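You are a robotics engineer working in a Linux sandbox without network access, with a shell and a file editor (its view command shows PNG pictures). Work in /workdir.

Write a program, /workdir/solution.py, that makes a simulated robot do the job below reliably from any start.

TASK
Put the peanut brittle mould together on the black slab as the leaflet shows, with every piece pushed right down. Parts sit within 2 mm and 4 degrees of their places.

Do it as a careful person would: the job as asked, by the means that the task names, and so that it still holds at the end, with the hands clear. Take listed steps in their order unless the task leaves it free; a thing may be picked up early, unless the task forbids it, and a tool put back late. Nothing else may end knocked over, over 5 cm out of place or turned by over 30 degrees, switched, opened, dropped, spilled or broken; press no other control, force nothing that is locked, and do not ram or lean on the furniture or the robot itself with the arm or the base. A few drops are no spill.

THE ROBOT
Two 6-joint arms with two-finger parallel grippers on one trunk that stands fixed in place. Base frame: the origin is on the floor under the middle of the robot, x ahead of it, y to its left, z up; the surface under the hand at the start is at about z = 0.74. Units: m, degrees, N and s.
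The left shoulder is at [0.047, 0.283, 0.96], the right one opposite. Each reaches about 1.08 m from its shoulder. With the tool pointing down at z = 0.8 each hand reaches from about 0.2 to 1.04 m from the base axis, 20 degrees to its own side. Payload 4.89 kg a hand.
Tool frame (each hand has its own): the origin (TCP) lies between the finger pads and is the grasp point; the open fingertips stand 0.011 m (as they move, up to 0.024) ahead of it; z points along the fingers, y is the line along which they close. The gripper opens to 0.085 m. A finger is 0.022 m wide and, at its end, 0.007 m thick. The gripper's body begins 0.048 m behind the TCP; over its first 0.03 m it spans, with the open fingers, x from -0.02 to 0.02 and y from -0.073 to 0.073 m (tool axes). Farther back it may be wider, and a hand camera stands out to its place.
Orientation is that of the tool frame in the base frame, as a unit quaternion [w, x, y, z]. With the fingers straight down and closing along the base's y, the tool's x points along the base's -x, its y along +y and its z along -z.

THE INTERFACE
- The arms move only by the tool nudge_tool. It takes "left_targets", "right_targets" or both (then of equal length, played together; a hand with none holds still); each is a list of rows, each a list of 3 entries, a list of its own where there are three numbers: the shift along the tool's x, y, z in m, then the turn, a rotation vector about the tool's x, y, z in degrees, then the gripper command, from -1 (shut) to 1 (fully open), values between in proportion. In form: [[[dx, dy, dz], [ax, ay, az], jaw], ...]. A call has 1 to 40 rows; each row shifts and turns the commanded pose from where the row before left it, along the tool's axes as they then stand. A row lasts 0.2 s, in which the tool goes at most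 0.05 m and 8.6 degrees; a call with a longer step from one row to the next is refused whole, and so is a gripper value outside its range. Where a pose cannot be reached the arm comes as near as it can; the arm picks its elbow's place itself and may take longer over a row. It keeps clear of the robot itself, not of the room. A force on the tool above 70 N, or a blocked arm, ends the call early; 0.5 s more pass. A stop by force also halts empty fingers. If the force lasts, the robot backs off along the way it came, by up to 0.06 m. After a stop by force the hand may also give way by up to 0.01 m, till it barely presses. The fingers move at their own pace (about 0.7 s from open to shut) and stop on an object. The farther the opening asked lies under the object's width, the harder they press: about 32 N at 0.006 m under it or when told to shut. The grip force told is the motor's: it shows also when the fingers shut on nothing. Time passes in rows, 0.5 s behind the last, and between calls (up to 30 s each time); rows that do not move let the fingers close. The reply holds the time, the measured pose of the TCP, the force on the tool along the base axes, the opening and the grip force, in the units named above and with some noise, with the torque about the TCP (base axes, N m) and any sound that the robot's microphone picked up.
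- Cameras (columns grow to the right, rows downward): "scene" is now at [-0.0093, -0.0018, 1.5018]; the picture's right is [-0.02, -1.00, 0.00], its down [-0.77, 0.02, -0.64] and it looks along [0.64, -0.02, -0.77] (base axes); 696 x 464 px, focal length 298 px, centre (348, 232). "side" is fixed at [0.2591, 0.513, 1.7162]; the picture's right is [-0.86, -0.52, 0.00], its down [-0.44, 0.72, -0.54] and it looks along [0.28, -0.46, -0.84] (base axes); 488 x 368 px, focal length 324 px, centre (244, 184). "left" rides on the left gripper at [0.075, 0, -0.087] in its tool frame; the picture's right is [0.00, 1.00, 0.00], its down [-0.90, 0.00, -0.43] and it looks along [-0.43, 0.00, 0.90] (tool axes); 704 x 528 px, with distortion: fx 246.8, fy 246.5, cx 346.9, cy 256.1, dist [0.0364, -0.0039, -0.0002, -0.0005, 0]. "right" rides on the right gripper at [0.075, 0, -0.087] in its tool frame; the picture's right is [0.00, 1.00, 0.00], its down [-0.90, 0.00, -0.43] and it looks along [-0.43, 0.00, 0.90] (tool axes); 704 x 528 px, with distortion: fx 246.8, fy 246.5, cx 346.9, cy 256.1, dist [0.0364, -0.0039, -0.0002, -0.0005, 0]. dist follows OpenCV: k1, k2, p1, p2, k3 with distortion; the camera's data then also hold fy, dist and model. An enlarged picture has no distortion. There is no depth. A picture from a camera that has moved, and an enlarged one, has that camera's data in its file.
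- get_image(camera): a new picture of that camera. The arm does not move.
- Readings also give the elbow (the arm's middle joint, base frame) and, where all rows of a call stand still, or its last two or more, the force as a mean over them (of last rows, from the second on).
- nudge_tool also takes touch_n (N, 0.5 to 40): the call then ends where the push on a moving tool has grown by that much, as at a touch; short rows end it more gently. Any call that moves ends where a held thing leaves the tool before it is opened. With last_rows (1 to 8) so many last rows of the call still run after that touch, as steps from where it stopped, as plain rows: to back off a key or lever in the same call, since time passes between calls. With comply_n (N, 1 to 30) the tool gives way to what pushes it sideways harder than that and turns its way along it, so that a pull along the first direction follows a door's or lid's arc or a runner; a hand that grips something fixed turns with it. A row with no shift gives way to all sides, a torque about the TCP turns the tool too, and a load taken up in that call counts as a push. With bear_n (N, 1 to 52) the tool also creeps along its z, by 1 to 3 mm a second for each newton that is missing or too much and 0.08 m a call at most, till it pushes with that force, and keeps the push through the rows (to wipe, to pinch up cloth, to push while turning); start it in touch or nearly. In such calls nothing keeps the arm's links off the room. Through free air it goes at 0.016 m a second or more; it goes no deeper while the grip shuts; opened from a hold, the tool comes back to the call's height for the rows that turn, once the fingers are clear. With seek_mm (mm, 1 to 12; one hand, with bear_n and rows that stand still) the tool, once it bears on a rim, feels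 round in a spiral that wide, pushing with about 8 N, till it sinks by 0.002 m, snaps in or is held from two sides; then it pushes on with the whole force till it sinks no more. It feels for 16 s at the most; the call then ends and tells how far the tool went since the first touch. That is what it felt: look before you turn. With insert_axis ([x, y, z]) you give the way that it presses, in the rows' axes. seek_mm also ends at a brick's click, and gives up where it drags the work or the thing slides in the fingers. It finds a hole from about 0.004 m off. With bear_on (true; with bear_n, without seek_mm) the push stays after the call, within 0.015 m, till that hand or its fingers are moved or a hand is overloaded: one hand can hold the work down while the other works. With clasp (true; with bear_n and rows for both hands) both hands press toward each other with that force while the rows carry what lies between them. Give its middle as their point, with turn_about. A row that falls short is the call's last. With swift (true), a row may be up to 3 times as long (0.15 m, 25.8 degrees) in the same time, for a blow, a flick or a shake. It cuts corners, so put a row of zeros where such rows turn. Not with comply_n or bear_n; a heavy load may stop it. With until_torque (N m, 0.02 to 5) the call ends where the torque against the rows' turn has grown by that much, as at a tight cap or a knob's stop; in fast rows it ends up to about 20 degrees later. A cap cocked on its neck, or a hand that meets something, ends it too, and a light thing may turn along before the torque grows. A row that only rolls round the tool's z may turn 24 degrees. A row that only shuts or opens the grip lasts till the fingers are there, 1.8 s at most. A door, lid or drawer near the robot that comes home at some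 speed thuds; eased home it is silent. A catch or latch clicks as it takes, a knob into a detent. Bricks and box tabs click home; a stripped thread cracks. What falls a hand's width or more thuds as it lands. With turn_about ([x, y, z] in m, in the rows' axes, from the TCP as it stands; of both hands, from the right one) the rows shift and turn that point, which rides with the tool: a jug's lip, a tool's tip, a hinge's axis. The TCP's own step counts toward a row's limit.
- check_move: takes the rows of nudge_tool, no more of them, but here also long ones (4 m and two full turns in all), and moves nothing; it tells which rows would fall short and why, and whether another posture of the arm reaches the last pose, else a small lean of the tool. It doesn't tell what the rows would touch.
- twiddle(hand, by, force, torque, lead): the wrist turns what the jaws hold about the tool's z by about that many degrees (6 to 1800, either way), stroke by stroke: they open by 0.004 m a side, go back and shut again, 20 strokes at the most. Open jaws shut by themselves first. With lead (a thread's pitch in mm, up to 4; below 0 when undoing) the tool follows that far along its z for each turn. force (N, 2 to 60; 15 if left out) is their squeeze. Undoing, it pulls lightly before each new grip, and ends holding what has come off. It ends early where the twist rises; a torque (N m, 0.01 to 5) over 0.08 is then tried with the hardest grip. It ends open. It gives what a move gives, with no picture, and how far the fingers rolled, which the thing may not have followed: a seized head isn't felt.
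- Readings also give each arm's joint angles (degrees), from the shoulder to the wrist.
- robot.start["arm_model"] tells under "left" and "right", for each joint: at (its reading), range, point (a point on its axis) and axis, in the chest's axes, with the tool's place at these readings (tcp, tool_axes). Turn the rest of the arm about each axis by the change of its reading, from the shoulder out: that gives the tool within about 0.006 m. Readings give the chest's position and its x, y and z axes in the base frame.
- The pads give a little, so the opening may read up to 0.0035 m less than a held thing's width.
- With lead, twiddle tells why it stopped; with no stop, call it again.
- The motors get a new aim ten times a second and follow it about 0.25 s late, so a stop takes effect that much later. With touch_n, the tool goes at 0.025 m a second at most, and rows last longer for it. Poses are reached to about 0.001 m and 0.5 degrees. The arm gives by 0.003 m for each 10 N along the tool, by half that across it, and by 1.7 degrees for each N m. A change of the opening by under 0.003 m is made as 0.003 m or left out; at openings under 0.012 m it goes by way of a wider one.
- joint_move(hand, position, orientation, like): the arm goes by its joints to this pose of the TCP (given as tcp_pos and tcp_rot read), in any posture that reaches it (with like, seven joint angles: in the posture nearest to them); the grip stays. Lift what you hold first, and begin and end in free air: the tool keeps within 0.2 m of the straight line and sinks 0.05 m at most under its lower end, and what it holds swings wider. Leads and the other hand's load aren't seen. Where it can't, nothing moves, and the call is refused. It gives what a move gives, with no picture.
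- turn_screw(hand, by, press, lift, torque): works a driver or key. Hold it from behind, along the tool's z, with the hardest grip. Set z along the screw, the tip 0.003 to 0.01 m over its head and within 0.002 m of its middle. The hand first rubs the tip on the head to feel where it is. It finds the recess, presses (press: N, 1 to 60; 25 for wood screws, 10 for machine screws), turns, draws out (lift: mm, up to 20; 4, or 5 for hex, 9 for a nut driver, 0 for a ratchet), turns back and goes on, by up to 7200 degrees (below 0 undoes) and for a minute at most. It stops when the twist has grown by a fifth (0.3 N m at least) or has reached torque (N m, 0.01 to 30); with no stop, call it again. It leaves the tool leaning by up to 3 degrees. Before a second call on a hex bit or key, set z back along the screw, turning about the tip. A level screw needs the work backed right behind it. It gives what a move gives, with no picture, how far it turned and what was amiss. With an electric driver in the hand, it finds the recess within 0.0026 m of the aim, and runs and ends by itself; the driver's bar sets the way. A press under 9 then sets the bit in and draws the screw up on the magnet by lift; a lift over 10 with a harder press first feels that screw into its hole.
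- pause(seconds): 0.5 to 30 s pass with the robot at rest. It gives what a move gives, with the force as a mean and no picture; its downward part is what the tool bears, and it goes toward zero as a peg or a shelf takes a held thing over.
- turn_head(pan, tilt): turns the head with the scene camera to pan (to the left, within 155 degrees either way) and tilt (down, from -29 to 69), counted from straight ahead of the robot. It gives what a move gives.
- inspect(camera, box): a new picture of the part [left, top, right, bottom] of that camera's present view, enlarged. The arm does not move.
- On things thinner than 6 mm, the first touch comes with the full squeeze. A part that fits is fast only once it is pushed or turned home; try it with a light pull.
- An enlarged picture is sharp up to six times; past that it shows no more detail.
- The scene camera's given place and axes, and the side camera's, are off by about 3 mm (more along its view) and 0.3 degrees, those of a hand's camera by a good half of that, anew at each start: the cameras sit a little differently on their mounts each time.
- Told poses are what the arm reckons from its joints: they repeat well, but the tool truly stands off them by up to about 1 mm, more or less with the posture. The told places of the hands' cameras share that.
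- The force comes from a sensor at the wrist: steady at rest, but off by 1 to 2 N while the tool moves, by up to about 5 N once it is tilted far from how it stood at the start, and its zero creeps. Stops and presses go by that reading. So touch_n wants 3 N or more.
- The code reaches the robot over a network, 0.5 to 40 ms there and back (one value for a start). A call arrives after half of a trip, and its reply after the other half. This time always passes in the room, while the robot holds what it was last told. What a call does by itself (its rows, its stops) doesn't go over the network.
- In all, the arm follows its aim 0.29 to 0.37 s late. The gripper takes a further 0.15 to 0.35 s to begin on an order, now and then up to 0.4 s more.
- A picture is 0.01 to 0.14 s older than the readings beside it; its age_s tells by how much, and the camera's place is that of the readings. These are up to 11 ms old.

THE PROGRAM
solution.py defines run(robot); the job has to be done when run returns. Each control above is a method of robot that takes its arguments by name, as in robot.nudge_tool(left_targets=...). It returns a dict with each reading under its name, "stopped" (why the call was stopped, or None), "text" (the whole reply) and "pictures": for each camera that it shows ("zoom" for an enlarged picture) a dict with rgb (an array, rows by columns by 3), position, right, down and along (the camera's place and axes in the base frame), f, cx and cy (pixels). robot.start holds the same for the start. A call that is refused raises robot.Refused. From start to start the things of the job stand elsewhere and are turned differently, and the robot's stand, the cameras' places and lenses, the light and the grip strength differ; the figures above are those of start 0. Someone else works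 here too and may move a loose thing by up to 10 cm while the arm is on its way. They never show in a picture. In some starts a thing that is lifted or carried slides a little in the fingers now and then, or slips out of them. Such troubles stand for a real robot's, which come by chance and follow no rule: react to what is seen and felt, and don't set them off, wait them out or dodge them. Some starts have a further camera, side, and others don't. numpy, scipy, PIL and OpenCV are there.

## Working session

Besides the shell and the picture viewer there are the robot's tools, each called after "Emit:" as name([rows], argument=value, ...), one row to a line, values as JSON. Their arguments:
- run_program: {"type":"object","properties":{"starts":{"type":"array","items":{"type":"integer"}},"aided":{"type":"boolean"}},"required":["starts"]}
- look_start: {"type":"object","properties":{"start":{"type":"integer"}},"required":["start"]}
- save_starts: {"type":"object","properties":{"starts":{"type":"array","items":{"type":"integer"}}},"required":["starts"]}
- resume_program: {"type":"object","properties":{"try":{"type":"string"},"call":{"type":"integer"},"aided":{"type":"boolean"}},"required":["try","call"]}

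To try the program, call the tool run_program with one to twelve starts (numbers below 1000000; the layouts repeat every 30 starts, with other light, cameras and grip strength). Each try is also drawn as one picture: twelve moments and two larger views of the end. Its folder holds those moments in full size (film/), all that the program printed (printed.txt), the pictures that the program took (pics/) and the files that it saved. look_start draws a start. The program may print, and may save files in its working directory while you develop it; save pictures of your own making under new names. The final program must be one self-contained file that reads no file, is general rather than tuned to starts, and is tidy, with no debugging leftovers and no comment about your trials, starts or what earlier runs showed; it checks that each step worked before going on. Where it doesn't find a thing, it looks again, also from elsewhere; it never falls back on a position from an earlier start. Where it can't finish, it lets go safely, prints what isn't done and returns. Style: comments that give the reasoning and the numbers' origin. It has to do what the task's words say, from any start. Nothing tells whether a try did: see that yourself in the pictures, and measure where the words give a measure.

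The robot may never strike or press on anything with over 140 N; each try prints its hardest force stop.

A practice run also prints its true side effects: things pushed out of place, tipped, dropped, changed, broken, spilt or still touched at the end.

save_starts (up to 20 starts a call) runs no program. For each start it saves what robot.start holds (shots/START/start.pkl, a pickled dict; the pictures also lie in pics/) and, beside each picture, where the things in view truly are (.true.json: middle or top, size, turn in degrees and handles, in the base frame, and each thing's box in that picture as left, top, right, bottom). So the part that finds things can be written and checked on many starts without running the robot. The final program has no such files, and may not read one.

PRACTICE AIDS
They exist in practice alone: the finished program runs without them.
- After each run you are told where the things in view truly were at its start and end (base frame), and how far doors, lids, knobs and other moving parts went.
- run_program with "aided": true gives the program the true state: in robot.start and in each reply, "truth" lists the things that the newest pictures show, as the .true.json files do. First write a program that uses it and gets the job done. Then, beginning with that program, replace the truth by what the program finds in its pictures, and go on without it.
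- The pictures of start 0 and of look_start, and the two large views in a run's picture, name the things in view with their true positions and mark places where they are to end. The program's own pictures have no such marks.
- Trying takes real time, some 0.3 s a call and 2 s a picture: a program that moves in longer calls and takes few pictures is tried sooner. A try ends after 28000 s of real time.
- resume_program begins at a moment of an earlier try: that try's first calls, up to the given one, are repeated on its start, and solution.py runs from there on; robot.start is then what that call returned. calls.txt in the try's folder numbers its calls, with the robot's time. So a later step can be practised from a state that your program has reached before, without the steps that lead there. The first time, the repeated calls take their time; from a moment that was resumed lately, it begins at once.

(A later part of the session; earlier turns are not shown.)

```bash
cd /workdir; cat dev/x_probe.py; for r in 026 027 028 029; do echo == $r; cat runs/${r}_start0/log.txt | cut -c1-260 | head -40; done; echo; cat runs/018_start0/log.txt | cut -c1-230
```

```text
def run(robot):
    job=restore(STATE,robot); job.readings.update(robot.start); h=job.right; seat=SEATS[2]
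    def truth(tag):
        r=robot.get_image(camera='scene')
        T=[t for t in r['truth'] if t['name'] in('grooved rail','end wall') and abs(t['centre'][1]-0.05)<0.2]
        log(tag,*['%s t%s %s |'%(t['centre'],t['tilt'],t['foot_top_z']) for t in T[2:]]); return T
    def rest(p=[]):
        h.play(p,rest=3); R=h.pose[:3,:3]; return R.T@np.array(h.readings.get('right_mean force',h.force)),R.T@np.array(h.readings['right_torque'])
    piece=h.held; down=job.line_up(h,seat)
    rel=lambda:'%s %s'%(((inverse(down)@h.pose)[:3,3]/MM).round(1),turn_of((inverse(down)@h.pose)[:3,:3]).round(2))
    for dy,yaw in ((0,0),(1,0),(-1,0),(2,0),(-2,0),(0,1),(0,-1),(0.8,0.7),(-0.8,0.7),(0.8,-0.7),(1.5,1.2)):
        goal=down@pose((0,dy*MM,0),turn(Z*yaw))
        for _ in range(2): h.move(shifted(goal,Z*0.032),step=4*MM,rest=1)
        f0,t0=rest(); log('----',dy,yaw,rel(),f0.round(1),t0.round(2))
        for z in (27,26):
            f,t=rest([shifted(h.pose,Z*(goal[2,3]+z*MM-h.pose[2,3]))]); truth('   %s %s %s'%(rel(),(f-f0).round(1),(t-t0).round(2)))
        h.shift(6*MM*Z)
== 026
[2]    line up: arm [-0.8  -0.56 -0.  ] [-0.04  0.05  0.07] met 0.69
[2]       in hand [-0.05 -0.13  0.58] [0.   0.11 0.01] [0.79 0.56]
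[6] in [ -0.7  -0.3 -10.9] groo [0.531, 0.042, 0.773] t4 [0.758, 0.787] | groo [0.677, 0.048, 0.772] t0 [0.758, 0.786] | end  [0.6, 0.153, 0.784] t1 [0.769, 0.799] |
[8] in [ -0.7  -0.3 -10.8] groo [0.531, 0.042, 0.773] t4 [0.758, 0.787] | groo [0.677, 0.048, 0.772] t0 [0.758, 0.786] | end  [0.6, 0.153, 0.784] t1 [0.769, 0.799] |
[10] in [ -0.7  -0.3 -10.7] groo [0.531, 0.042, 0.773] t4 [0.758, 0.787] | groo [0.677, 0.048, 0.772] t0 [0.758, 0.786] | end  [0.6, 0.153, 0.784] t1 [0.769, 0.799] |
[12] released groo [0.531, 0.042, 0.773] t4 [0.758, 0.787] | groo [0.677, 0.048, 0.772] t0 [0.758, 0.786] | end  [0.6, 0.153, 0.784] t1 [0.769, 0.8] |
[15]    pressed: proud 11.99 [0.5 0.  1.1]
[16]    pressed: proud -0.31 [-0.5 -0.3  3.1]
[18] pressed groo [0.53, 0.042, 0.772] t0 [0.758, 0.786] | groo [0.677, 0.048, 0.772] t0 [0.758, 0.786] | end  [0.6, 0.153, 0.772] t0 [0.758, 0.786] |
[21] touch gap 0.0449 tilt 2 [ 0.4 -0.3 -0.1] groo [0.53, 0.042, 0.772] t0 [0.758, 0.786] | groo [0.677, 0.048, 0.772] t0 [0.758, 0.786] | end  [0.6, 0.153, 0.772] t0 [0.758, 0.786] |
[23] [ 0.6 -0.3 -0.3] F out -0.6 side 0.8 z 5.8  T -0.09 lean 1.7 gap 0.0449 groo [0.53, 0.042, 0.772] t0 [0.758, 0.786] | groo [0.677, 0.048, 0.772] t0 [0.758, 0.786] | end  [0.6, 0.153, 0.772] t0 [0.758, 0.786] |
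[25] released groo [0.53, 0.042, 0.772] t0 [0.758, 0.786] | groo [0.677, 0.048, 0.772] t0 [0.758, 0.786] | end  [0.6, 0.153, 0.772] t0 [0.758, 0.786] |
[25] real 66 cpu 0 sim 238.7
== 027
[1] start groo [0.531, 0.042, 0.773] t4 [0.758, 0.787] | groo [0.677, 0.048, 0.772] t0 [0.758, 0.786] | end  [0.6, 0.153, 0.772] t0 [0.758, 0.787] |
[4] touch gap 0.0449 tilt 0 [0.1 0.8 1.2] groo [0.531, 0.042, 0.773] t4 [0.758, 0.787] | groo [0.677, 0.048, 0.772] t0 [0.758, 0.786] | end  [0.6, 0.153, 0.773] t1 [0.758, 0.787] |
[6] [0.1 0.8 0.8] F out -0.7 side 0.8 z 6.3  T -0.19 lean -0.1 gap 0.0449 groo [0.531, 0.042, 0.772] t3 [0.758, 0.787] | groo [0.677, 0.048, 0.772] t0 [0.758, 0.786] | end  [0.6, 0.153, 0.773] t1 [0.758, 0.788] |
[8] [-0.   0.8  0.7] F out 0.1 side 2.3 z 12.6  T -0.21 lean 0.0 gap 0.0451 groo [0.531, 0.042, 0.772] t3 [0.758, 0.787] | groo [0.677, 0.048, 0.772] t0 [0.758, 0.786] | end  [0.6, 0.153, 0.773] t1 [0.758, 0.788] |
[10] [-0.   0.7  0.4] F out -1.9 side 1.0 z 20.5  T -0.36 lean -0.2 gap 0.0461 groo [0.531, 0.042, 0.772] t3 [0.758, 0.787] | groo [0.677, 0.048, 0.772] t0 [0.758, 0.786] | end  [0.6, 0.153, 0.773] t1 [0.758, 0.788] |
[12] [-0.4  0.6  0.2] F out -3.0 side 2.8 z 28.2  T -0.37 lean -0.1 gap 0.0468 groo [0.531, 0.042, 0.773] t3 [0.758, 0.787] | groo [0.677, 0.048, 0.772] t0 [0.758, 0.786] | end  [0.6, 0.153, 0.773] t1 [0.758, 0.788] |
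[14] [-0.2  0.7  0. ] F out -3.8 side 4.5 z 36.5  T -0.46 lean -0.2 gap 0.048 groo [0.531, 0.042, 0.773] t3 [0.758, 0.787] | groo [0.677, 0.048, 0.772] t0 [0.758, 0.786] | end  [0.6, 0.153, 0.773] t1 [0.758, 0.787] |
[16] [-0.1  0.7 -0.2] F out -4.5 side 2.7 z 42.0  T -0.55 lean -0.2 gap 0.0485 groo [0.531, 0.042, 0.773] t3 [0.758, 0.787] | groo [0.677, 0.048, 0.772] t0 [0.758, 0.786] | end  [0.6, 0.153, 0.773] t1 [0.758, 0.787] |
[18] released groo [0.531, 0.042, 0.773] t3 [0.758, 0.787] | groo [0.677, 0.048, 0.772] t0 [0.758, 0.786] | end  [0.6, 0.153, 0.773] t1 [0.758, 0.788] |
[21] touch gap 0.0449 tilt 2 [0.4 0.6 0.6] groo [0.531, 0.042, 0.772] t3 [0.758, 0.787] | groo [0.677, 0.048, 0.772] t0 [0.758, 0.786] | end  [0.6, 0.153, 0.773] t1 [0.758, 0.788] |
[23] [-0.   0.3  0.3] F out -1.5 side 0.3 z 5.3  T -0.22 lean 1.7 gap 0.0456 groo [0.531, 0.042, 0.772] t1 [0.758, 0.786] | groo [0.677, 0.048, 0.772] t0 [0.758, 0.786] | end  [0.6, 0.153, 0.775] t3 [0.758, 0.792] |
[25] [0.7 0.4 0.1] F out -3.3 side 1.7 z 12.2  T -0.38 lean 1.5 gap 0.0463 groo [0.531, 0.042, 0.772] t2 [0.758, 0.786] | groo [0.677, 0.048, 0.772] t0 [0.758, 0.786] | end  [0.6, 0.153, 0.775] t2 [0.758, 0.792] |
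[27] [0.7 0.3 0.1] F out -3.0 side 0.4 z 19.9  T -0.48 lean 1.5 gap 0.0463 groo [0.531, 0.042, 0.772] t1 [0.758, 0.786] | groo [0.677, 0.048, 0.772] t0 [0.758, 0.786] | end  [0.6, 0.153, 0.775] t3 [0.758, 0.792] |
[29] [ 0.5  0.3 -0.2] F out -2.5 side 1.7 z 27.6  T -0.50 lean 1.6 gap 0.0473 groo [0.531, 0.042, 0.772] t1 [0.758, 0.786] | groo [0.677, 0.048, 0.772] t0 [0.758, 0.786] | end  [0.6, 0.153, 0.775] t3 [0.758, 0.792] |
[31] [ 0.2  0.4 -0.8] F out -5.6 side 3.0 z 35.8  T -0.78 lean 1.4 gap 0.0487 groo [0.531, 0.042, 0.772] t2 [0.758, 0.787] | groo [0.677, 0.048, 0.772] t0 [0.758, 0.786] | end  [0.6, 0.153, 0.774] t2 [0.758, 0.791] |
[33] [-0.3  0.4 -1.5] F out -5.5 side 4.1 z 41.6  T -0.75 lean 1.6 gap 0.0504 groo [0.531, 0.042, 0.772] t2 [0.758, 0.787] | groo [0.677, 0.048, 0.772] t0 [0.758, 0.786] | end  [0.6, 0.153, 0.774] t2 [0.758, 0.79] |
[35] released groo [0.531, 0.042, 0.773] t3 [0.758, 0.787] | groo [0.677, 0.048, 0.772] t0 [0.758, 0.786] | end  [0.6, 0.153, 0.773] t1 [0.758, 0.787] |
[38] touch gap 0.0451 tilt 4 [-0.3  0.7  0.8] groo [0.531, 0.042, 0.772] t3 [0.758, 0.787] | groo [0.677, 0.048, 0.772] t0 [0.758, 0.786] | end  [0.6, 0.153, 0.773] t1 [0.758, 0.789] |
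[40] [-1.   0.7 -0.3] F out -2.4 side 0.9 z 5.1  T -0.21 lean 3.7 gap 0.0456 groo [0.53, 0.042, 0.772] t0 [0.758, 0.786] | groo [0.677, 0.048, 0.772] t0 [0.758, 0.786] | end  [0.599, 0.153, 0.776] t4 [0.758, 0.795] |
[42] [-1.1  0.7 -0.5] F out -1.9 side 2.5 z 12.5  T -0.38 lean 3.6 gap 0.0461 groo [0.53, 0.042, 0.772] t0 [0.758, 0.786] | groo [0.677, 0.048, 0.772] t0 [0.758, 0.786] | end  [0.599, 0.153, 0.776] t4 [0.758, 0.795] |
[44] [-1.7  0.5 -0.9] F out -4.6 side 1.1 z 18.3  T -0.49 lean 3.4 gap 0.0468 groo [0.53, 0.042, 0.772] t0 [0.758, 0.786] | groo [0.677, 0.048, 0.772] t0 [0.758, 0.786] | end  [0.599, 0.153, 0.776] t4 [0.758, 0.795] |
[46] [-2.2  0.4 -1.3] F out -5.9 side 3.2 z 27.9  T -0.46 lean 3.6 gap 0.048 groo [0.53, 0.042, 0.772] t0 [0.758, 0.786] | groo [0.677, 0.048, 0.772] t0 [0.758, 0.786] | end  [0.599, 0.153, 0.776] t4 [0.758, 0.795] |
[48] [-3.3  0.7 -1.9] F out -7.0 side 2.5 z 35.3  T -0.67 lean 3.7 gap 0.0497 groo [0.53, 0.042, 0.772] t1 [0.758, 0.786] | groo [0.677, 0.048, 0.772] t0 [0.758, 0.786] | end  [0.599, 0.153, 0.776] t3 [0.758, 0.793] |
[50] [-0.   0.9 -5.9] F out -3.8 side 1.6 z 35.0  T 0.61 lean 5.8 gap 0.0509 groo [0.531, 0.042, 0.773] t4 [0.758, 0.787] | groo [0.677, 0.048, 0.772] t0 [0.758, 0.786] | end  [0.6, 0.153, 0.772] t0 [0.758, 0.786] |
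[52] released groo [0.531, 0.042, 0.773] t4 [0.758, 0.787] | groo [0.677, 0.048, 0.772] t0 [0.758, 0.786] | end  [0.6, 0.153, 0.772] t0 [0.758, 0.787] |
[55] touch gap 0.0852 tilt 3 [-1.  0.  1.] groo [0.531, 0.042, 0.773] t3 [0.758, 0.787] | groo [0.677, 0.048, 0.772] t0 [0.758, 0.786] | end  [0.6, 0.153, 0.773] t0 [0.758, 0.787] |
[57] [-1.8  0.   0.3] F out -2.3 side 0.9 z 5.0  T -0.21 lean 2.9 gap 0.0852 groo [0.531, 0.042, 0.772] t1 [0.758, 0.786] | groo [0.677, 0.048, 0.772] t0 [0.758, 0.786] | end  [0.6, 0.153, 0.775] t2 [0.758, 0.791] |
[59] [-1.6  0.1 -0.4] F out -3.6 side 2.3 z 11.1  T -0.41 lean 2.4 gap 0.0857 groo [0.53, 0.042, 0.772] t1 [0.758, 0.786] | groo [0.677, 0.048, 0.772] t0 [0.758, 0.786] | end  [0.599, 0.153, 0.775] t3 [0.758, 0.793] |
[61] [-2.6 -0.1 -1. ] F out -3.6 side 1.2 z 19.1  T -0.68 lean 2.2 gap 0.0859 groo [0.531, 0.042, 0.772] t1 [0.758, 0.786] | groo [0.677, 0.048, 0.772] t0 [0.758, 0.786] | end  [0.6, 0.153, 0.775] t2 [0.758, 0.792] |
[63] [-4.3  0.1 -2. ] F out -7.2 side 1.8 z 25.5  T -1.00 lean 1.6 gap 0.0864 groo [0.531, 0.042, 0.772] t2 [0.758, 0.787] | groo [0.677, 0.048, 0.772] t0 [0.758, 0.786] | end  [0.6, 0.153, 0.774] t1 [0.758, 0.789] |
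[65] [-4.7  0.  -2.4] F out -9.1 side 3.4 z 34.5  T -1.19 lean 1.5 gap 0.0869 groo [0.531, 0.042, 0.772] t3 [0.758, 0.787] | groo [0.677, 0.048, 0.772] t0 [0.758, 0.786] | end  [0.6, 0.153, 0.773] t1 [0.758, 0.788] |
[67] [-4.8  0.  -2.5] F out -7.3 side 1.8 z 41.8  T -1.32 lean 1.5 gap 0.0869 groo [0.531, 0.042, 0.772] t3 [0.758, 0.787] | groo [0.677, 0.048, 0.772] t0 [0.758, 0.786] | end  [0.6, 0.153, 0.773] t1 [0.758, 0.788] |
[69] released groo [0.531, 0.042, 0.773] t3 [0.758, 0.787] | groo [0.677, 0.048, 0.772] t0 [0.758, 0.786] | end  [0.6, 0.153, 0.773] t0 [0.758, 0.787] |
[72] touch gap 0.0852 tilt 5 [0.6 1.  0.8] groo [0.531, 0.042, 0.772] t3 [0.758, 0.787] | groo [0.677, 0.048, 0.772] t0 [0.758, 0.786] | end  [0.6, 0.153, 0.773] t0 [0.758, 0.787] |
[74] [-0.2  1.1 -0.4] F out -2.1 side 0.5 z 4.7  T -0.26 lean 4.6 gap 0.0852 groo [0.53, 0.042, 0.772] t1 [0.758, 0.786] | groo [0.677, 0.048, 0.772] t0 [0.758, 0.786] | end  [0.599, 0.153, 0.775] t3 [0.758, 0.793] |
[76] [-0.8  1.2 -0.9] F out -2.9 side -1.0 z 10.5  T -0.52 lean 4.3 gap 0.0857 groo [0.53, 0.042, 0.772] t0 [0.758, 0.786] | groo [0.677, 0.048, 0.772] t0 [0.758, 0.786] | end  [0.599, 0.153, 0.776] t4 [0.758, 0.795] |
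[78] [-1.7  1.  -1.8] F out -6.8 side 0.2 z 18.5  T -0.84 lean 3.6 gap 0.0859 groo [0.53, 0.042, 0.772] t0 [0.758, 0.786] | groo [0.677, 0.048, 0.772] t0 [0.758, 0.786] | end  [0.599, 0.153, 0.776] t4 [0.758, 0.795] |
[80] [-4.   1.  -3.3] F out -9.3 side 1.8 z 25.1  T -0.99 lean 3.5 gap 0.0869 groo [0.531, 0.042, 0.772] t1 [0.758, 0.786] | groo [0.677, 0.048, 0.772] t0 [0.758, 0.786] | end  [0.599, 0.153, 0.775] t3 [0.758, 0.793] |
[82] [-3.9  1.  -3.5] F out -9.6 side 3.4 z 34.1  T -1.22 lean 3.3 gap 0.0869 groo [0.531, 0.042, 0.772] t1 [0.758, 0.786] | groo [0.677, 0.048, 0.772] t0 [0.758, 0.786] | end  [0.6, 0.153, 0.775] t2 [0.758, 0.792] |
[84] [-4.4  1.  -3.5] F out -6.8 side 4.6 z 41.7  T -1.25 lean 3.4 gap 0.0869 groo [0.531, 0.042, 0.772] t1 [0.758, 0.786] | groo [0.677, 0.048, 0.772] t0 [0.758, 0.786] | end  [0.6, 0.153, 0.775] t3 [0.758, 0.792] |
== 028
[2]    line up: arm [-0.76 -0.63 -0.06] [-0.04  0.06  0.07] met 0.69
[2]       in hand [-0.05 -0.12  0.5 ] [0.   0.11 0.02] [0.79 0.56]
[6] in [  0.   -0.1 -24.6] groo [0.531, 0.042, 0.772] t0 [0.758, 0.786] | groo [0.676, 0.048, 0.772] t0 [0.758, 0.786] | end  [0.599, 0.153, 0.797] t0 [0.782, 0.811] |
[8] pushed [0.  0.  1.8] [-1.8 -1.7 10.6] groo [0.531, 0.042, 0.772] t2 [0.758, 0.787] | groo [0.677, 0.048, 0.772] t0 [0.758, 0.786] | end  [0.599, 0.153, 0.772] t0 [0.758, 0.786] |
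[10] released groo [0.531, 0.042, 0.772] t2 [0.758, 0.787] | groo [0.677, 0.048, 0.772] t0 [0.758, 0.786] | end  [0.599, 0.153, 0.772] t0 [0.758, 0.786] |
[11] real 19 cpu 0 sim 210.2
== 029
[1] start groo [0.531, 0.042, 0.773] t4 [0.758, 0.787] | groo [0.677, 0.048, 0.772] t0 [0.758, 0.786] | end  [0.6, 0.153, 0.772] t0 [0.758, 0.787] |
[4] touch along 0.047 [0.2 0.6 0.2] groo [0.531, 0.042, 0.773] t4 [0.758, 0.787] | groo [0.677, 0.048, 0.772] t0 [0.758, 0.786] | end  [0.6, 0.153, 0.772] t0 [0.758, 0.787] |
[6] [ 0.3  0.6 -0. ] F out -1.6 side 1.3 z 6.4  T -0.01 gap 0.0 groo [0.531, 0.042, 0.773] t4 [0.758, 0.787] | groo [0.677, 0.048, 0.772] t0 [0.758, 0.786] | end  [0.6, 0.153, 0.772] t0 [0.758, 0.787] |
[8] [ 0.3  0.6 -0.1] F out -0.6 side 2.5 z 12.2  T 0.04 gap 0.0 groo [0.531, 0.042, 0.773] t4 [0.758, 0.787] | groo [0.677, 0.048, 0.772] t0 [0.758, 0.786] | end  [0.6, 0.153, 0.772] t0 [0.758, 0.786] |
[10] [ 0.3  0.5 -0.2] F out -1.2 side 1.3 z 17.7  T -0.04 gap 0.0 groo [0.531, 0.042, 0.773] t4 [0.758, 0.787] | groo [0.677, 0.048, 0.772] t0 [0.758, 0.786] | end  [0.6, 0.153, 0.772] t0 [0.758, 0.786] |
[12] [ 0.4  0.4 -0.3] F out -3.5 side 3.4 z 27.9  T -0.08 gap 0.0 groo [0.531, 0.042, 0.773] t4 [0.758, 0.787] | groo [0.677, 0.048, 0.772] t0 [0.758, 0.786] | end  [0.6, 0.153, 0.772] t0 [0.758, 0.786] |
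[14] [ 0.3  0.3 -0.3] F out -1.5 side 1.7 z 33.2  T -0.21 gap 0.0 groo [0.531, 0.042, 0.773] t4 [0.758, 0.787] | groo [0.677, 0.048, 0.772] t0 [0.758, 0.786] | end  [0.6, 0.153, 0.772] t0 [0.758, 0.786] |
[16] [ 0.2  0.2 -0.5] F out -3.8 side 3.8 z 43.1  T -0.23 gap 0.0 groo [0.531, 0.042, 0.773] t4 [0.758, 0.787] | groo [0.677, 0.048, 0.772] t0 [0.758, 0.786] | end  [0.6, 0.153, 0.772] t0 [0.758, 0.786] |
[18] released groo [0.531, 0.042, 0.773] t4 [0.758, 0.787] | groo [0.677, 0.048, 0.772] t0 [0.758, 0.786] | end  [0.6, 0.153, 0.772] t0 [0.758, 0.787] |
[21] touch along 0 [0.6 0.2 0.1] groo [0.531, 0.042, 0.773] t4 [0.758, 0.787] | groo [0.677, 0.048, 0.772] t0 [0.758, 0.786] | end  [0.6, 0.153, 0.772] t0 [0.758, 0.787] |
[23] [ 0.7  0.2 -0.3] F out -1.2 side 0.8 z 6.2  T -0.04 gap 0.0 groo [0.531, 0.042, 0.773] t4 [0.758, 0.787] | groo [0.677, 0.048, 0.772] t0 [0.758, 0.786] | end  [0.6, 0.153, 0.772] t0 [0.758, 0.786] |
[25] [ 0.7  0.3 -0.4] F out -3.1 side 0.2 z 15.8  T -0.12 gap 0.0 groo [0.531, 0.042, 0.773] t4 [0.758, 0.787] | groo [0.677, 0.048, 0.772] t0 [0.758, 0.786] | end  [0.6, 0.153, 0.772] t0 [0.758, 0.786] |
[27] [ 0.7  0.3 -0.4] F out -4.8 side 1.8 z 21.7  T -0.15 gap 0.0 groo [0.531, 0.042, 0.773] t4 [0.758, 0.787] | groo [0.677, 0.048, 0.772] t0 [0.758, 0.786] | end  [0.6, 0.153, 0.772] t0 [0.758, 0.786] |
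[29] [ 0.8  0.3 -0.4] F out -7.3 side 2.1 z 22.3  T -0.21 gap 0.0 groo [0.531, 0.042, 0.773] t4 [0.758, 0.787] | groo [0.677, 0.048, 0.772] t0 [0.758, 0.786] | end  [0.6, 0.153, 0.772] t0 [0.758, 0.786] |
[31] [ 2.6  0.8 -0.4] F out -8.9 side 0.6 z 23.9  T -0.19 gap 0.0 groo [0.531, 0.042, 0.773] t4 [0.758, 0.787] | groo [0.677, 0.048, 0.772] t0 [0.758, 0.786] | end  [0.6, 0.153, 0.772] t0 [0.758, 0.786] |
[33] [ 2.6  0.8 -0.4] F out -4.9 side -0.4 z 23.1  T -0.11 gap 0.0 groo [0.531, 0.042, 0.773] t4 [0.758, 0.787] | groo [0.677, 0.048, 0.772] t0 [0.758, 0.786] | end  [0.6, 0.153, 0.772] t0 [0.758, 0.786] |
[35] [ 2.5  0.7 -0.4] F out 0.2 side -1.0 z 22.2  T -0.06 gap 0.0 groo [0.531, 0.042, 0.773] t4 [0.758, 0.787] | groo [0.677, 0.048, 0.772] t0 [0.758, 0.786] | end  [0.6, 0.153, 0.772] t0 [0.758, 0.786] |
[37] [ 2.   0.3 -0.3] F out 7.4 side -1.9 z 22.9  T -0.01 gap 0.0 groo [0.531, 0.042, 0.773] t4 [0.758, 0.787] | groo [0.677, 0.048, 0.772] t0 [0.758, 0.786] | end  [0.6, 0.153, 0.772] t0 [0.758, 0.786] |
[39] [ 0.6  0.2 -0.4] F out 8.3 side 0.2 z 22.9  T -0.04 gap 0.0 groo [0.531, 0.042, 0.773] t4 [0.758, 0.787] | groo [0.677, 0.048, 0.772] t0 [0.758, 0.786] | end  [0.6, 0.153, 0.772] t0 [0.758, 0.786] |
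[41] released groo [0.531, 0.042, 0.773] t4 [0.758, 0.787] | groo [0.677, 0.048, 0.772] t0 [0.758, 0.786] | end  [0.6, 0.153, 0.772] t0 [0.758, 0.787] |
[41] real 88 cpu 1 sim 292.1

[2]    line up: arm [ 0.26 -1.34 -0.91] [-0.12  0.08 -0.04] met 0.7
[2]       in hand [0.01 0.94 0.63] [-0.    0.07 -0.  ] [0.71 0.51]
[5]    down to 12.5 [-0.1  0.4  0.3] [0.27 0.03] [0.33 0.23 0.23] [0.11, -0.04, 0.02]
[9]    down to 6.9 [-3.2  1.1 -1.2] [0.29 0.63] [0.73 0.32 0.23] [-0.09, -0.03, 0.01]
[10]    on to 1.1 [-3.3  1.7  0.2] [0.43 0.74]
[14]    pressed: proud -0.36 [-0.2  0.4  2.2]
[17]    pressed: proud -0.22 [0.3 0.6 1.4]
[20] mould [0.91 0.86] r(0.9 1.0|0.75) r(0.9 1.3|0.80) e(0.6 0.3|0.75) e(0.8 0.2|0.61) l(1.4 0.1|0.65)
[20] choose left long divider  [650.9 298.6 763.3] yaw   -1.51 pitch -0.10 roll  -5.26 cost 23.0 hold [ 0.  0. 19.] [ 0.  0. -1.] 0.019
[22]    measure [22] long divider  [649.9 300.4 764. ] yaw   -2.23 pitch  1.34 roll  -5.57 moved [-1.   1.8  0.8] [0.44 0.44 0.62]
[24]    measure [24] long divider  [649.9 299.4 764.3] yaw   -1.37 pitch  1.33 roll  -5.93 moved [-0.  -1.1  0.1] [0.77 0.6  0.95]
[27]    shut 0.0031 [-0.6  1.6  0.3] [-0.0001  0.0003  0.0194]
[30]    line up: arm [-0.34 -0.92 -0.77] [-0.06  0.17  0.06] met 0.71
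[30]       in hand [-0.01  0.77 -0.7 ] [ 0.   -0.02 -0.06] [0.77 0.22]
[34]    down to 6.7 [-0.5 -2.   2.8] [0.02 0.19] [-0.17  0.31  0.23] [0.02, 0.0, 0.03]
[35]    on to 0.4 [-0.1  0.5 -0.4] [-0.08  0.6 ]
[39]    pressed: proud -0.4 [-1.   0.8  1.1]
[42]    pressed: proud -0.22 [0.  0.2 2.7]
[45] mould [0.91 0.88] r(0.8 1.1|0.77) r(0.9 1.5|0.81) e(0.6 0.4|0.77) e(0.5 0.3|0.69) l(0.9 0.2|0.68) l(1.0 0.1|0.81)
[45] choose right short divider [ 664.2 -177.9  763.2] yaw   -8.07 pitch  0.39 roll   0.42 cost 22.7 hold [ 0.  0. 19.] [ 0.  0. -1.] 0.019
[48]    measure [48] short divider [ 664.5 -177.6  763.4] yaw   -8.06 pitch  0.21 roll   0.42 moved [0.3 0.4 0.3] [0.83 0.18 0.95]
[50]    measure [50] short divider [ 664.5 -177.3  763.5] yaw   -8.11 pitch  0.19 roll   0.21 moved [-0.1  0.3  0.1] [0.78 0.5  0.95]
[53]    shut 0.0029 [-0.1 -0.5  0.9] [0.0002 0.0001 0.0179]
[56]    line up: arm [-1.1  -0.5  -0.45] [-0.09 -0.01  0.15] met 0.56
[56]       in hand [-0.45 -0.09  0.3 ] [0.   0.02 0.18] [0.66 0.75]
[59]    down to 22.1 [0.  0.3 1.5] [0.12 0.24] [ 0.26 -0.38  0.12] [0.07, -0.04, 0.03]
[61]    on to -0.4 [-0.1  3.   0.5] [0.05 0.37]
[65]    pressed: proud -0.16 [-0.5 -0.3  3.3]
[68]    pressed: proud -0.07 [-0.6  0.   2. ]
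[71] mould [0.86 0.86] r(1.1 1.3|0.69) r(0.9 1.7|0.76) e(0.5 0.6|0.71) e(0.8 0.3|0.73) l(0.8 0.2|0.55) l(1.4 0.2|0.70) s(0.7 0.1|0.60)
[71] choose right short divider [ 658.8 -216.3  763.7] yaw   -8.00 pitch  0.17 roll   1.58 cost 23.0 hold [ 0.  0. 19.] [ 0.  0. -1.] 0.019
[73]    measure [73] short divider [ 658.8 -216.1  764.2] yaw   -8.00 pitch -0.04 roll   1.57 moved [-0.   0.2  0.5] [0.8  0.26 0.95]
[75]    measure [75] short divider [ 658.8 -215.5  764.2] yaw   -7.93 pitch -0.07 roll   1.79 moved [-0.1  0.6  0. ] [0.76 0.54 0.95]
[78]    shut 0.0029 [-0.2  0.1  0.3] [ 0.0001 -0.0002  0.0179]
[81]    line up: arm [-0.17 -0.48 -0.66] [-0.06  0.02  0.08] met 0.58
[81]       in hand [-0.3   0.14  0.43] [0.   0.01 0.16] [0.69 0.75]
[84]    down to 19.8 [-0.9 -0.1  1.2] [0.25 0.9 ] [-0.4  -0.21 -0.11] [0.02, -0.12, 0.02]
[85]    on to 1.1 [-0.9 -0.1  0.9] [0.02 0.91]
[89]    pressed: proud -0.11 [0.1 0.2 1.6]
[92]    pressed: proud -0.17 [-0.2  1.   1.5]
[95] mould [0.87 0.85] r(1.1 1.4|0.70) r(0.9 1.8|0.76) e(0.5 0.7|0.72) e(1.0 0.5|0.73) l(0.8 0.3|0.54) l(1.9 0.3|0.68) s(0.9 0.2|0.61) s(0.7 0.2|0.62)
[95] TROUBLE the mould is not as it should be
[99] slab slab          [604.4  43.7 749. ] yaw  -87.73 pitch  0.00 roll  -0.00 [0.79 0.61]
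[105] mould [0.82 0.83] r(0.9 1.8|0.65) r(0.9 2.2|0.67) e(0.8 1.4|0.67) e(1.0 3.4|0.63) l(0.7 1.2|0.48) l(1.4 1.3|0.58) s(0.7 2.2|0.57) s(0.6 3.5|0.56)
[107]    pressed: proud 0.72 [-0.5 -0.2  0.6]
[110]    pressed: proud 0.87 [-0.4  0.1  1.2]
[113]    pressed: proud -0.27 [ 0.4 -0.2  1.3]
[116]    pressed: proud -0.25 [-0.8  0.1  1.6]
[119]    pressed: proud -0.31 [-0.3 -0.1  3.3]
[122]    pressed: proud -0.53 [-1.   0.1  3.3]
[125]    pressed: proud -0.53 [0.1 0.2 2.5]
[128]    pressed: proud -0.42 [-0.3  0.1  2.4]
[129] choose right short divider [ 653.4 -255.2  764. ] yaw   -7.94 pitch  0.19 roll   0.19 cost 23.4 hold [ 0.  0. 19.] [ 0.  0. -1.] 0.019
[131]    measure [131] short divider [ 653.4 -253.8  764.2] yaw   -8.02 pitch -0.13 roll   0.17 moved [-0.2  1.4  0.1] [0.82 0.25 0.95]
[133]    measure [133] short divider [ 653.5 -253.6  764.2] yaw   -8.02 pitch -0.14 roll   0.33 moved [0.1 0.3 0. ] [0.79 0.64 0.95]
[136]    shut 0.0029 [0.2 0.1 0.4] [ 0.0001 -0.0004  0.0193]
[139]    line up: arm [-0.53  0.74 -1.04] [-0.21 -0.05  0.05] met 0.54
[139]       in hand [-0.57  0.17 -0.13] [ 0.   -0.02  0.09] [0.59 0.61]
[142]    down to 26.4 [-0.8 -0.3 -0.2] [-0.44  0.43] [ 0.27 -0.53  0.08] [0.05, -0.15, -0.01]
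[145]    down to 26.7 [-0.7  0.   0.2] [-0.46  1.02] [ 0.26 -0.07 -0.15] [-0.03, -0.14, 0.06]
[148]    down to 26.3 [0.3 3.1 0.4] [-0.2  -0.36] [-0.2  -0.19  0.08] [0.15, -0.05, 0.0]
[152]    down to 27.7 [-0.4  2.9  0.4] [ 1.12 -1.22] [ 0.14  0.16 -0.72] [0.12, -0.1, 0.18]
[155]    down to 27.2 [ 0.6 -0.1 -0.3] [4.68 0.02] [ 0.13  0.5  -0.38] [0.03, 0.06, 0.01]
[157]    hemmed in (-2.5, 0) [-0.53 -0.29]
[158]    down to 22.6 [-0.9  0.2  0.8] [-0.21  0.55] [ 0.26 -0.18 -0.38] [0.0, -0.11, -0.04]
[159]    on to 0.7 [0.3 0.7 0.6] [-0.06  0.33]
[163]    pressed: proud -0.43 [-0.9 -0.1  3.4]
[166]    pressed: proud -0.74 [ 0.4 -0.2  2.3]
[169] mould [0.88 0.84] r(0.9 1.9|0.69) r(0.6 0.5|0.71) e(1.0 1.4|0.73) e(0.8 0.1|0.73) l(0.6 1.2|0.54) l(1.5 1.3|0.66) s(0.6 0.1|0.61) s(0.4 0.1|0.64) s(0.4 0.1|0.49)
[169] TROUBLE the mould is not as it should be
[173] slab slab          [604.   43.7 749. ] yaw  -87.74 pitch  0.00 roll  -0.00 [0.8  0.63]
[179] mould [0.86 0.81] r(0.8 1.4|0.61) r(0.9 2.3|0.59) e(1.2 2.5|0.68) e(0.9 2.5|0.71) l(0.4 2.6|0.52) l(0.9 1.5|0.58) s(0.5 3.5|0.55) s(0.6 2.0|0.60) s(0.8 2.0|0.62)
[181]    pressed: proud 0.68 [-0.1  0.3  0.9]
[184]    pressed: proud 0.7 [-0.3  0.1  1. ]
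[187]    pressed: proud -0.19 [-0.2  0.1  1.2]
[190]    pressed: proud 0.03 [-0.1  0.   1.1]
[193]    pressed: proud -0.29 [-0.5 -0.2  1.8]
[196]    pressed: proud -0.51 [-0.2 -0.2  1. ]
[199]    pressed: proud -0.29 [-0.1 -0.1  1.7]
[202]    pressed: proud -0.27 [-0.1 -0.1  1.8]
[205]    pressed: proud -0.47 [-0.4 -0.4  2.3]
[208]    pressed: proud -0.29 [-0.3 -0.3  2.5]
[211]    pressed: proud -0.5 [-0.6 -0.1  3.1]
[214]    pressed: proud -0.57 [0.  0.1 2. ]
[217]    pressed: proud -0.78 [-0.5 -0.5  2.7]
[220]    pressed: proud -0.7 [ 0.1 -1.2  2. ]
[221] choose right short divider [ 647.9 -293.6  764.3] yaw   -8.07 pitch  1.25 roll   0.97 cost 23.8 hold [ 0.  0. 19.] [ 0.  0. -1.] 0.019
[223]    measure [223] short divider [ 648.2 -291.9  763.7] yaw   -8.01 pitch  0.62 roll   0.62 moved [ 0.1  1.7 -0.7] [0.84 0.46 0.95]
[225]    measure [225] short divider [ 648.1 -291.6  763.6] yaw   -7.97 pitch  0.52 roll   0.82 moved [-0.1  0.2 -0.1] [0.78 0.57 0.95]
[228]    shut 0.0029 [ 0.1 -0.3  0.4] [ 0.     -0.0006  0.019 ]
[231]    line up: arm [ 0.11  0.34 -0.48] [-0.02  0.03 -0.01] met 0.53
[231]       in hand [-0.58  0.09  0.44] [0.   0.03 0.16] [0.7  0.71]
[234]    down to 18.7 [-0.7  0.1  4.6] [0.47 0.43] [0.32 0.33 0.21] [0.04, -0.05, 0.1]
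[235]    on to 2.9 [ 0.7 -0.2  0.5] [0.83 0.35]
[239]    pressed: proud -0.48 [-0.7 -0.6  2.8]
[242]    pressed: proud -0.5 [-0.4 -0.1  1.8]
[245] mould [0.87 0.84] r(1.0 1.6|0.69) r(0.6 0.5|0.71) e(0.4 0.1|0.67) e(0.8 0.1|0.68) l(0.9 0.1|0.54) l(1.8 1.5|0.63) s(0.8 0.1|0.57) s(0.4 0.1|0.65) s(0.2 0.1|0.47) s(0.4 0.1|0.70)
[245] choose right short divider [ 642.5 -332.3  764.4] yaw   -8.01 pitch -0.06 roll   0.06 cost 24.2 hold [ 0.  0. 19.] [ 0.  0. -1.] 0.019
[247]    measure [247] short divider [ 642.5 -330.1  764.5] yaw   -8.01 pitch -0.42 roll  -0.41 moved [-0.2  2.2  0.1] [0.85 0.48 0.95]
[249]    measure [249] short divider [ 642.8 -329.9  764.6] yaw   -7.96 pitch -0.41 roll  -0.06 moved [0.2 0.3 0.1] [0.82 0.74 0.95]
[252]    shut 0.0029 [-0.2 -0.2  0.3] [ 0.0008 -0.0001  0.0175]
[255]    line up: arm [ 0.34  0.51 -0.64] [-0.07  0.09  0.07] met 0.55
[255]       in hand [-0.18  0.25  0.42] [ 0.   -0.01  0.15] [0.66 0.65]
[259]    down to 20.2 [-0.6 -0.1 -0.9] [0.38 0.14] [ 0.27 -0.14 -0.07] [0.08, -0.16, -0.02]
[260]    on to 1.8 [-0.4 -0.2 -0.8] [0.09 0.15]
[264]    pressed: proud -0.32 [-1.  -0.6  3.1]
[267]    pressed: proud -0.76 [-0.4 -0.2  3.2]
[270] mould [0.87 0.85] r(1.2 1.6|0.70) r(0.8 0.8|0.75) e(0.5 0.2|0.70) e(0.9 0.2|0.71) l(1.0 0.2|0.56) l(1.8 1.6|0.62) s(0.7 0.2|0.60) s(0.5 0.2|0.64) s(0.4 0.2|0.48) s(0.5 0.2|0.70) s(0.4 0.1|0.73)
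[272] slab slab          [604.3  44.1 749. ] yaw  -87.73 pitch  0.00 roll  -0.00 [0.79 0.63]
[278] mould [0.87 0.81] r(1.0 1.7|0.64) r(1.1 2.4|0.65) e(0.9 1.5|0.67) e(1.0 3.0|0.63) l(0.9 2.3|0.50) l(1.3 1.4|0.54) s(0.6 3.2|0.56) s(0.7 2.2|0.53) s(0.6 1.6|0.61) s(0.5 1.5|0.56) s(0.8 2.9|0.65)
[280]    pressed: proud 0.88 [-0.3 -0.6  0.3]
[283]    pressed: proud 0.83 [ 0.  -0.3  1.3]
[286]    pressed: proud -0.41 [-1.  -0.3  0.9]
[289]    pressed: proud -0.1 [-0.4 -0.9  0.4]
[292]    pressed: proud -0.4 [ 0.1 -0.2  1.2]
[295]    pressed: proud -0.36 [-0.7 -0.6  3. ]
[298]    pressed: proud -0.36 [-0.6 -0.7  2.9]
[301]    pressed: proud -0.58 [-0.4 -0.3  3.1]
[304]    pressed: proud -0.48 [-0.8 -0.8  3.5]
[307]    pressed: proud -0.27 [-0.2 -0.6  2.4]
[310]    pressed: proud -0.49 [-0.1 -0.7  2.2]
[313]    pressed: proud -0.5 [-0.4 -0.8  3. ]
[317] real 1052 cpu 15 sim 1011.4
```

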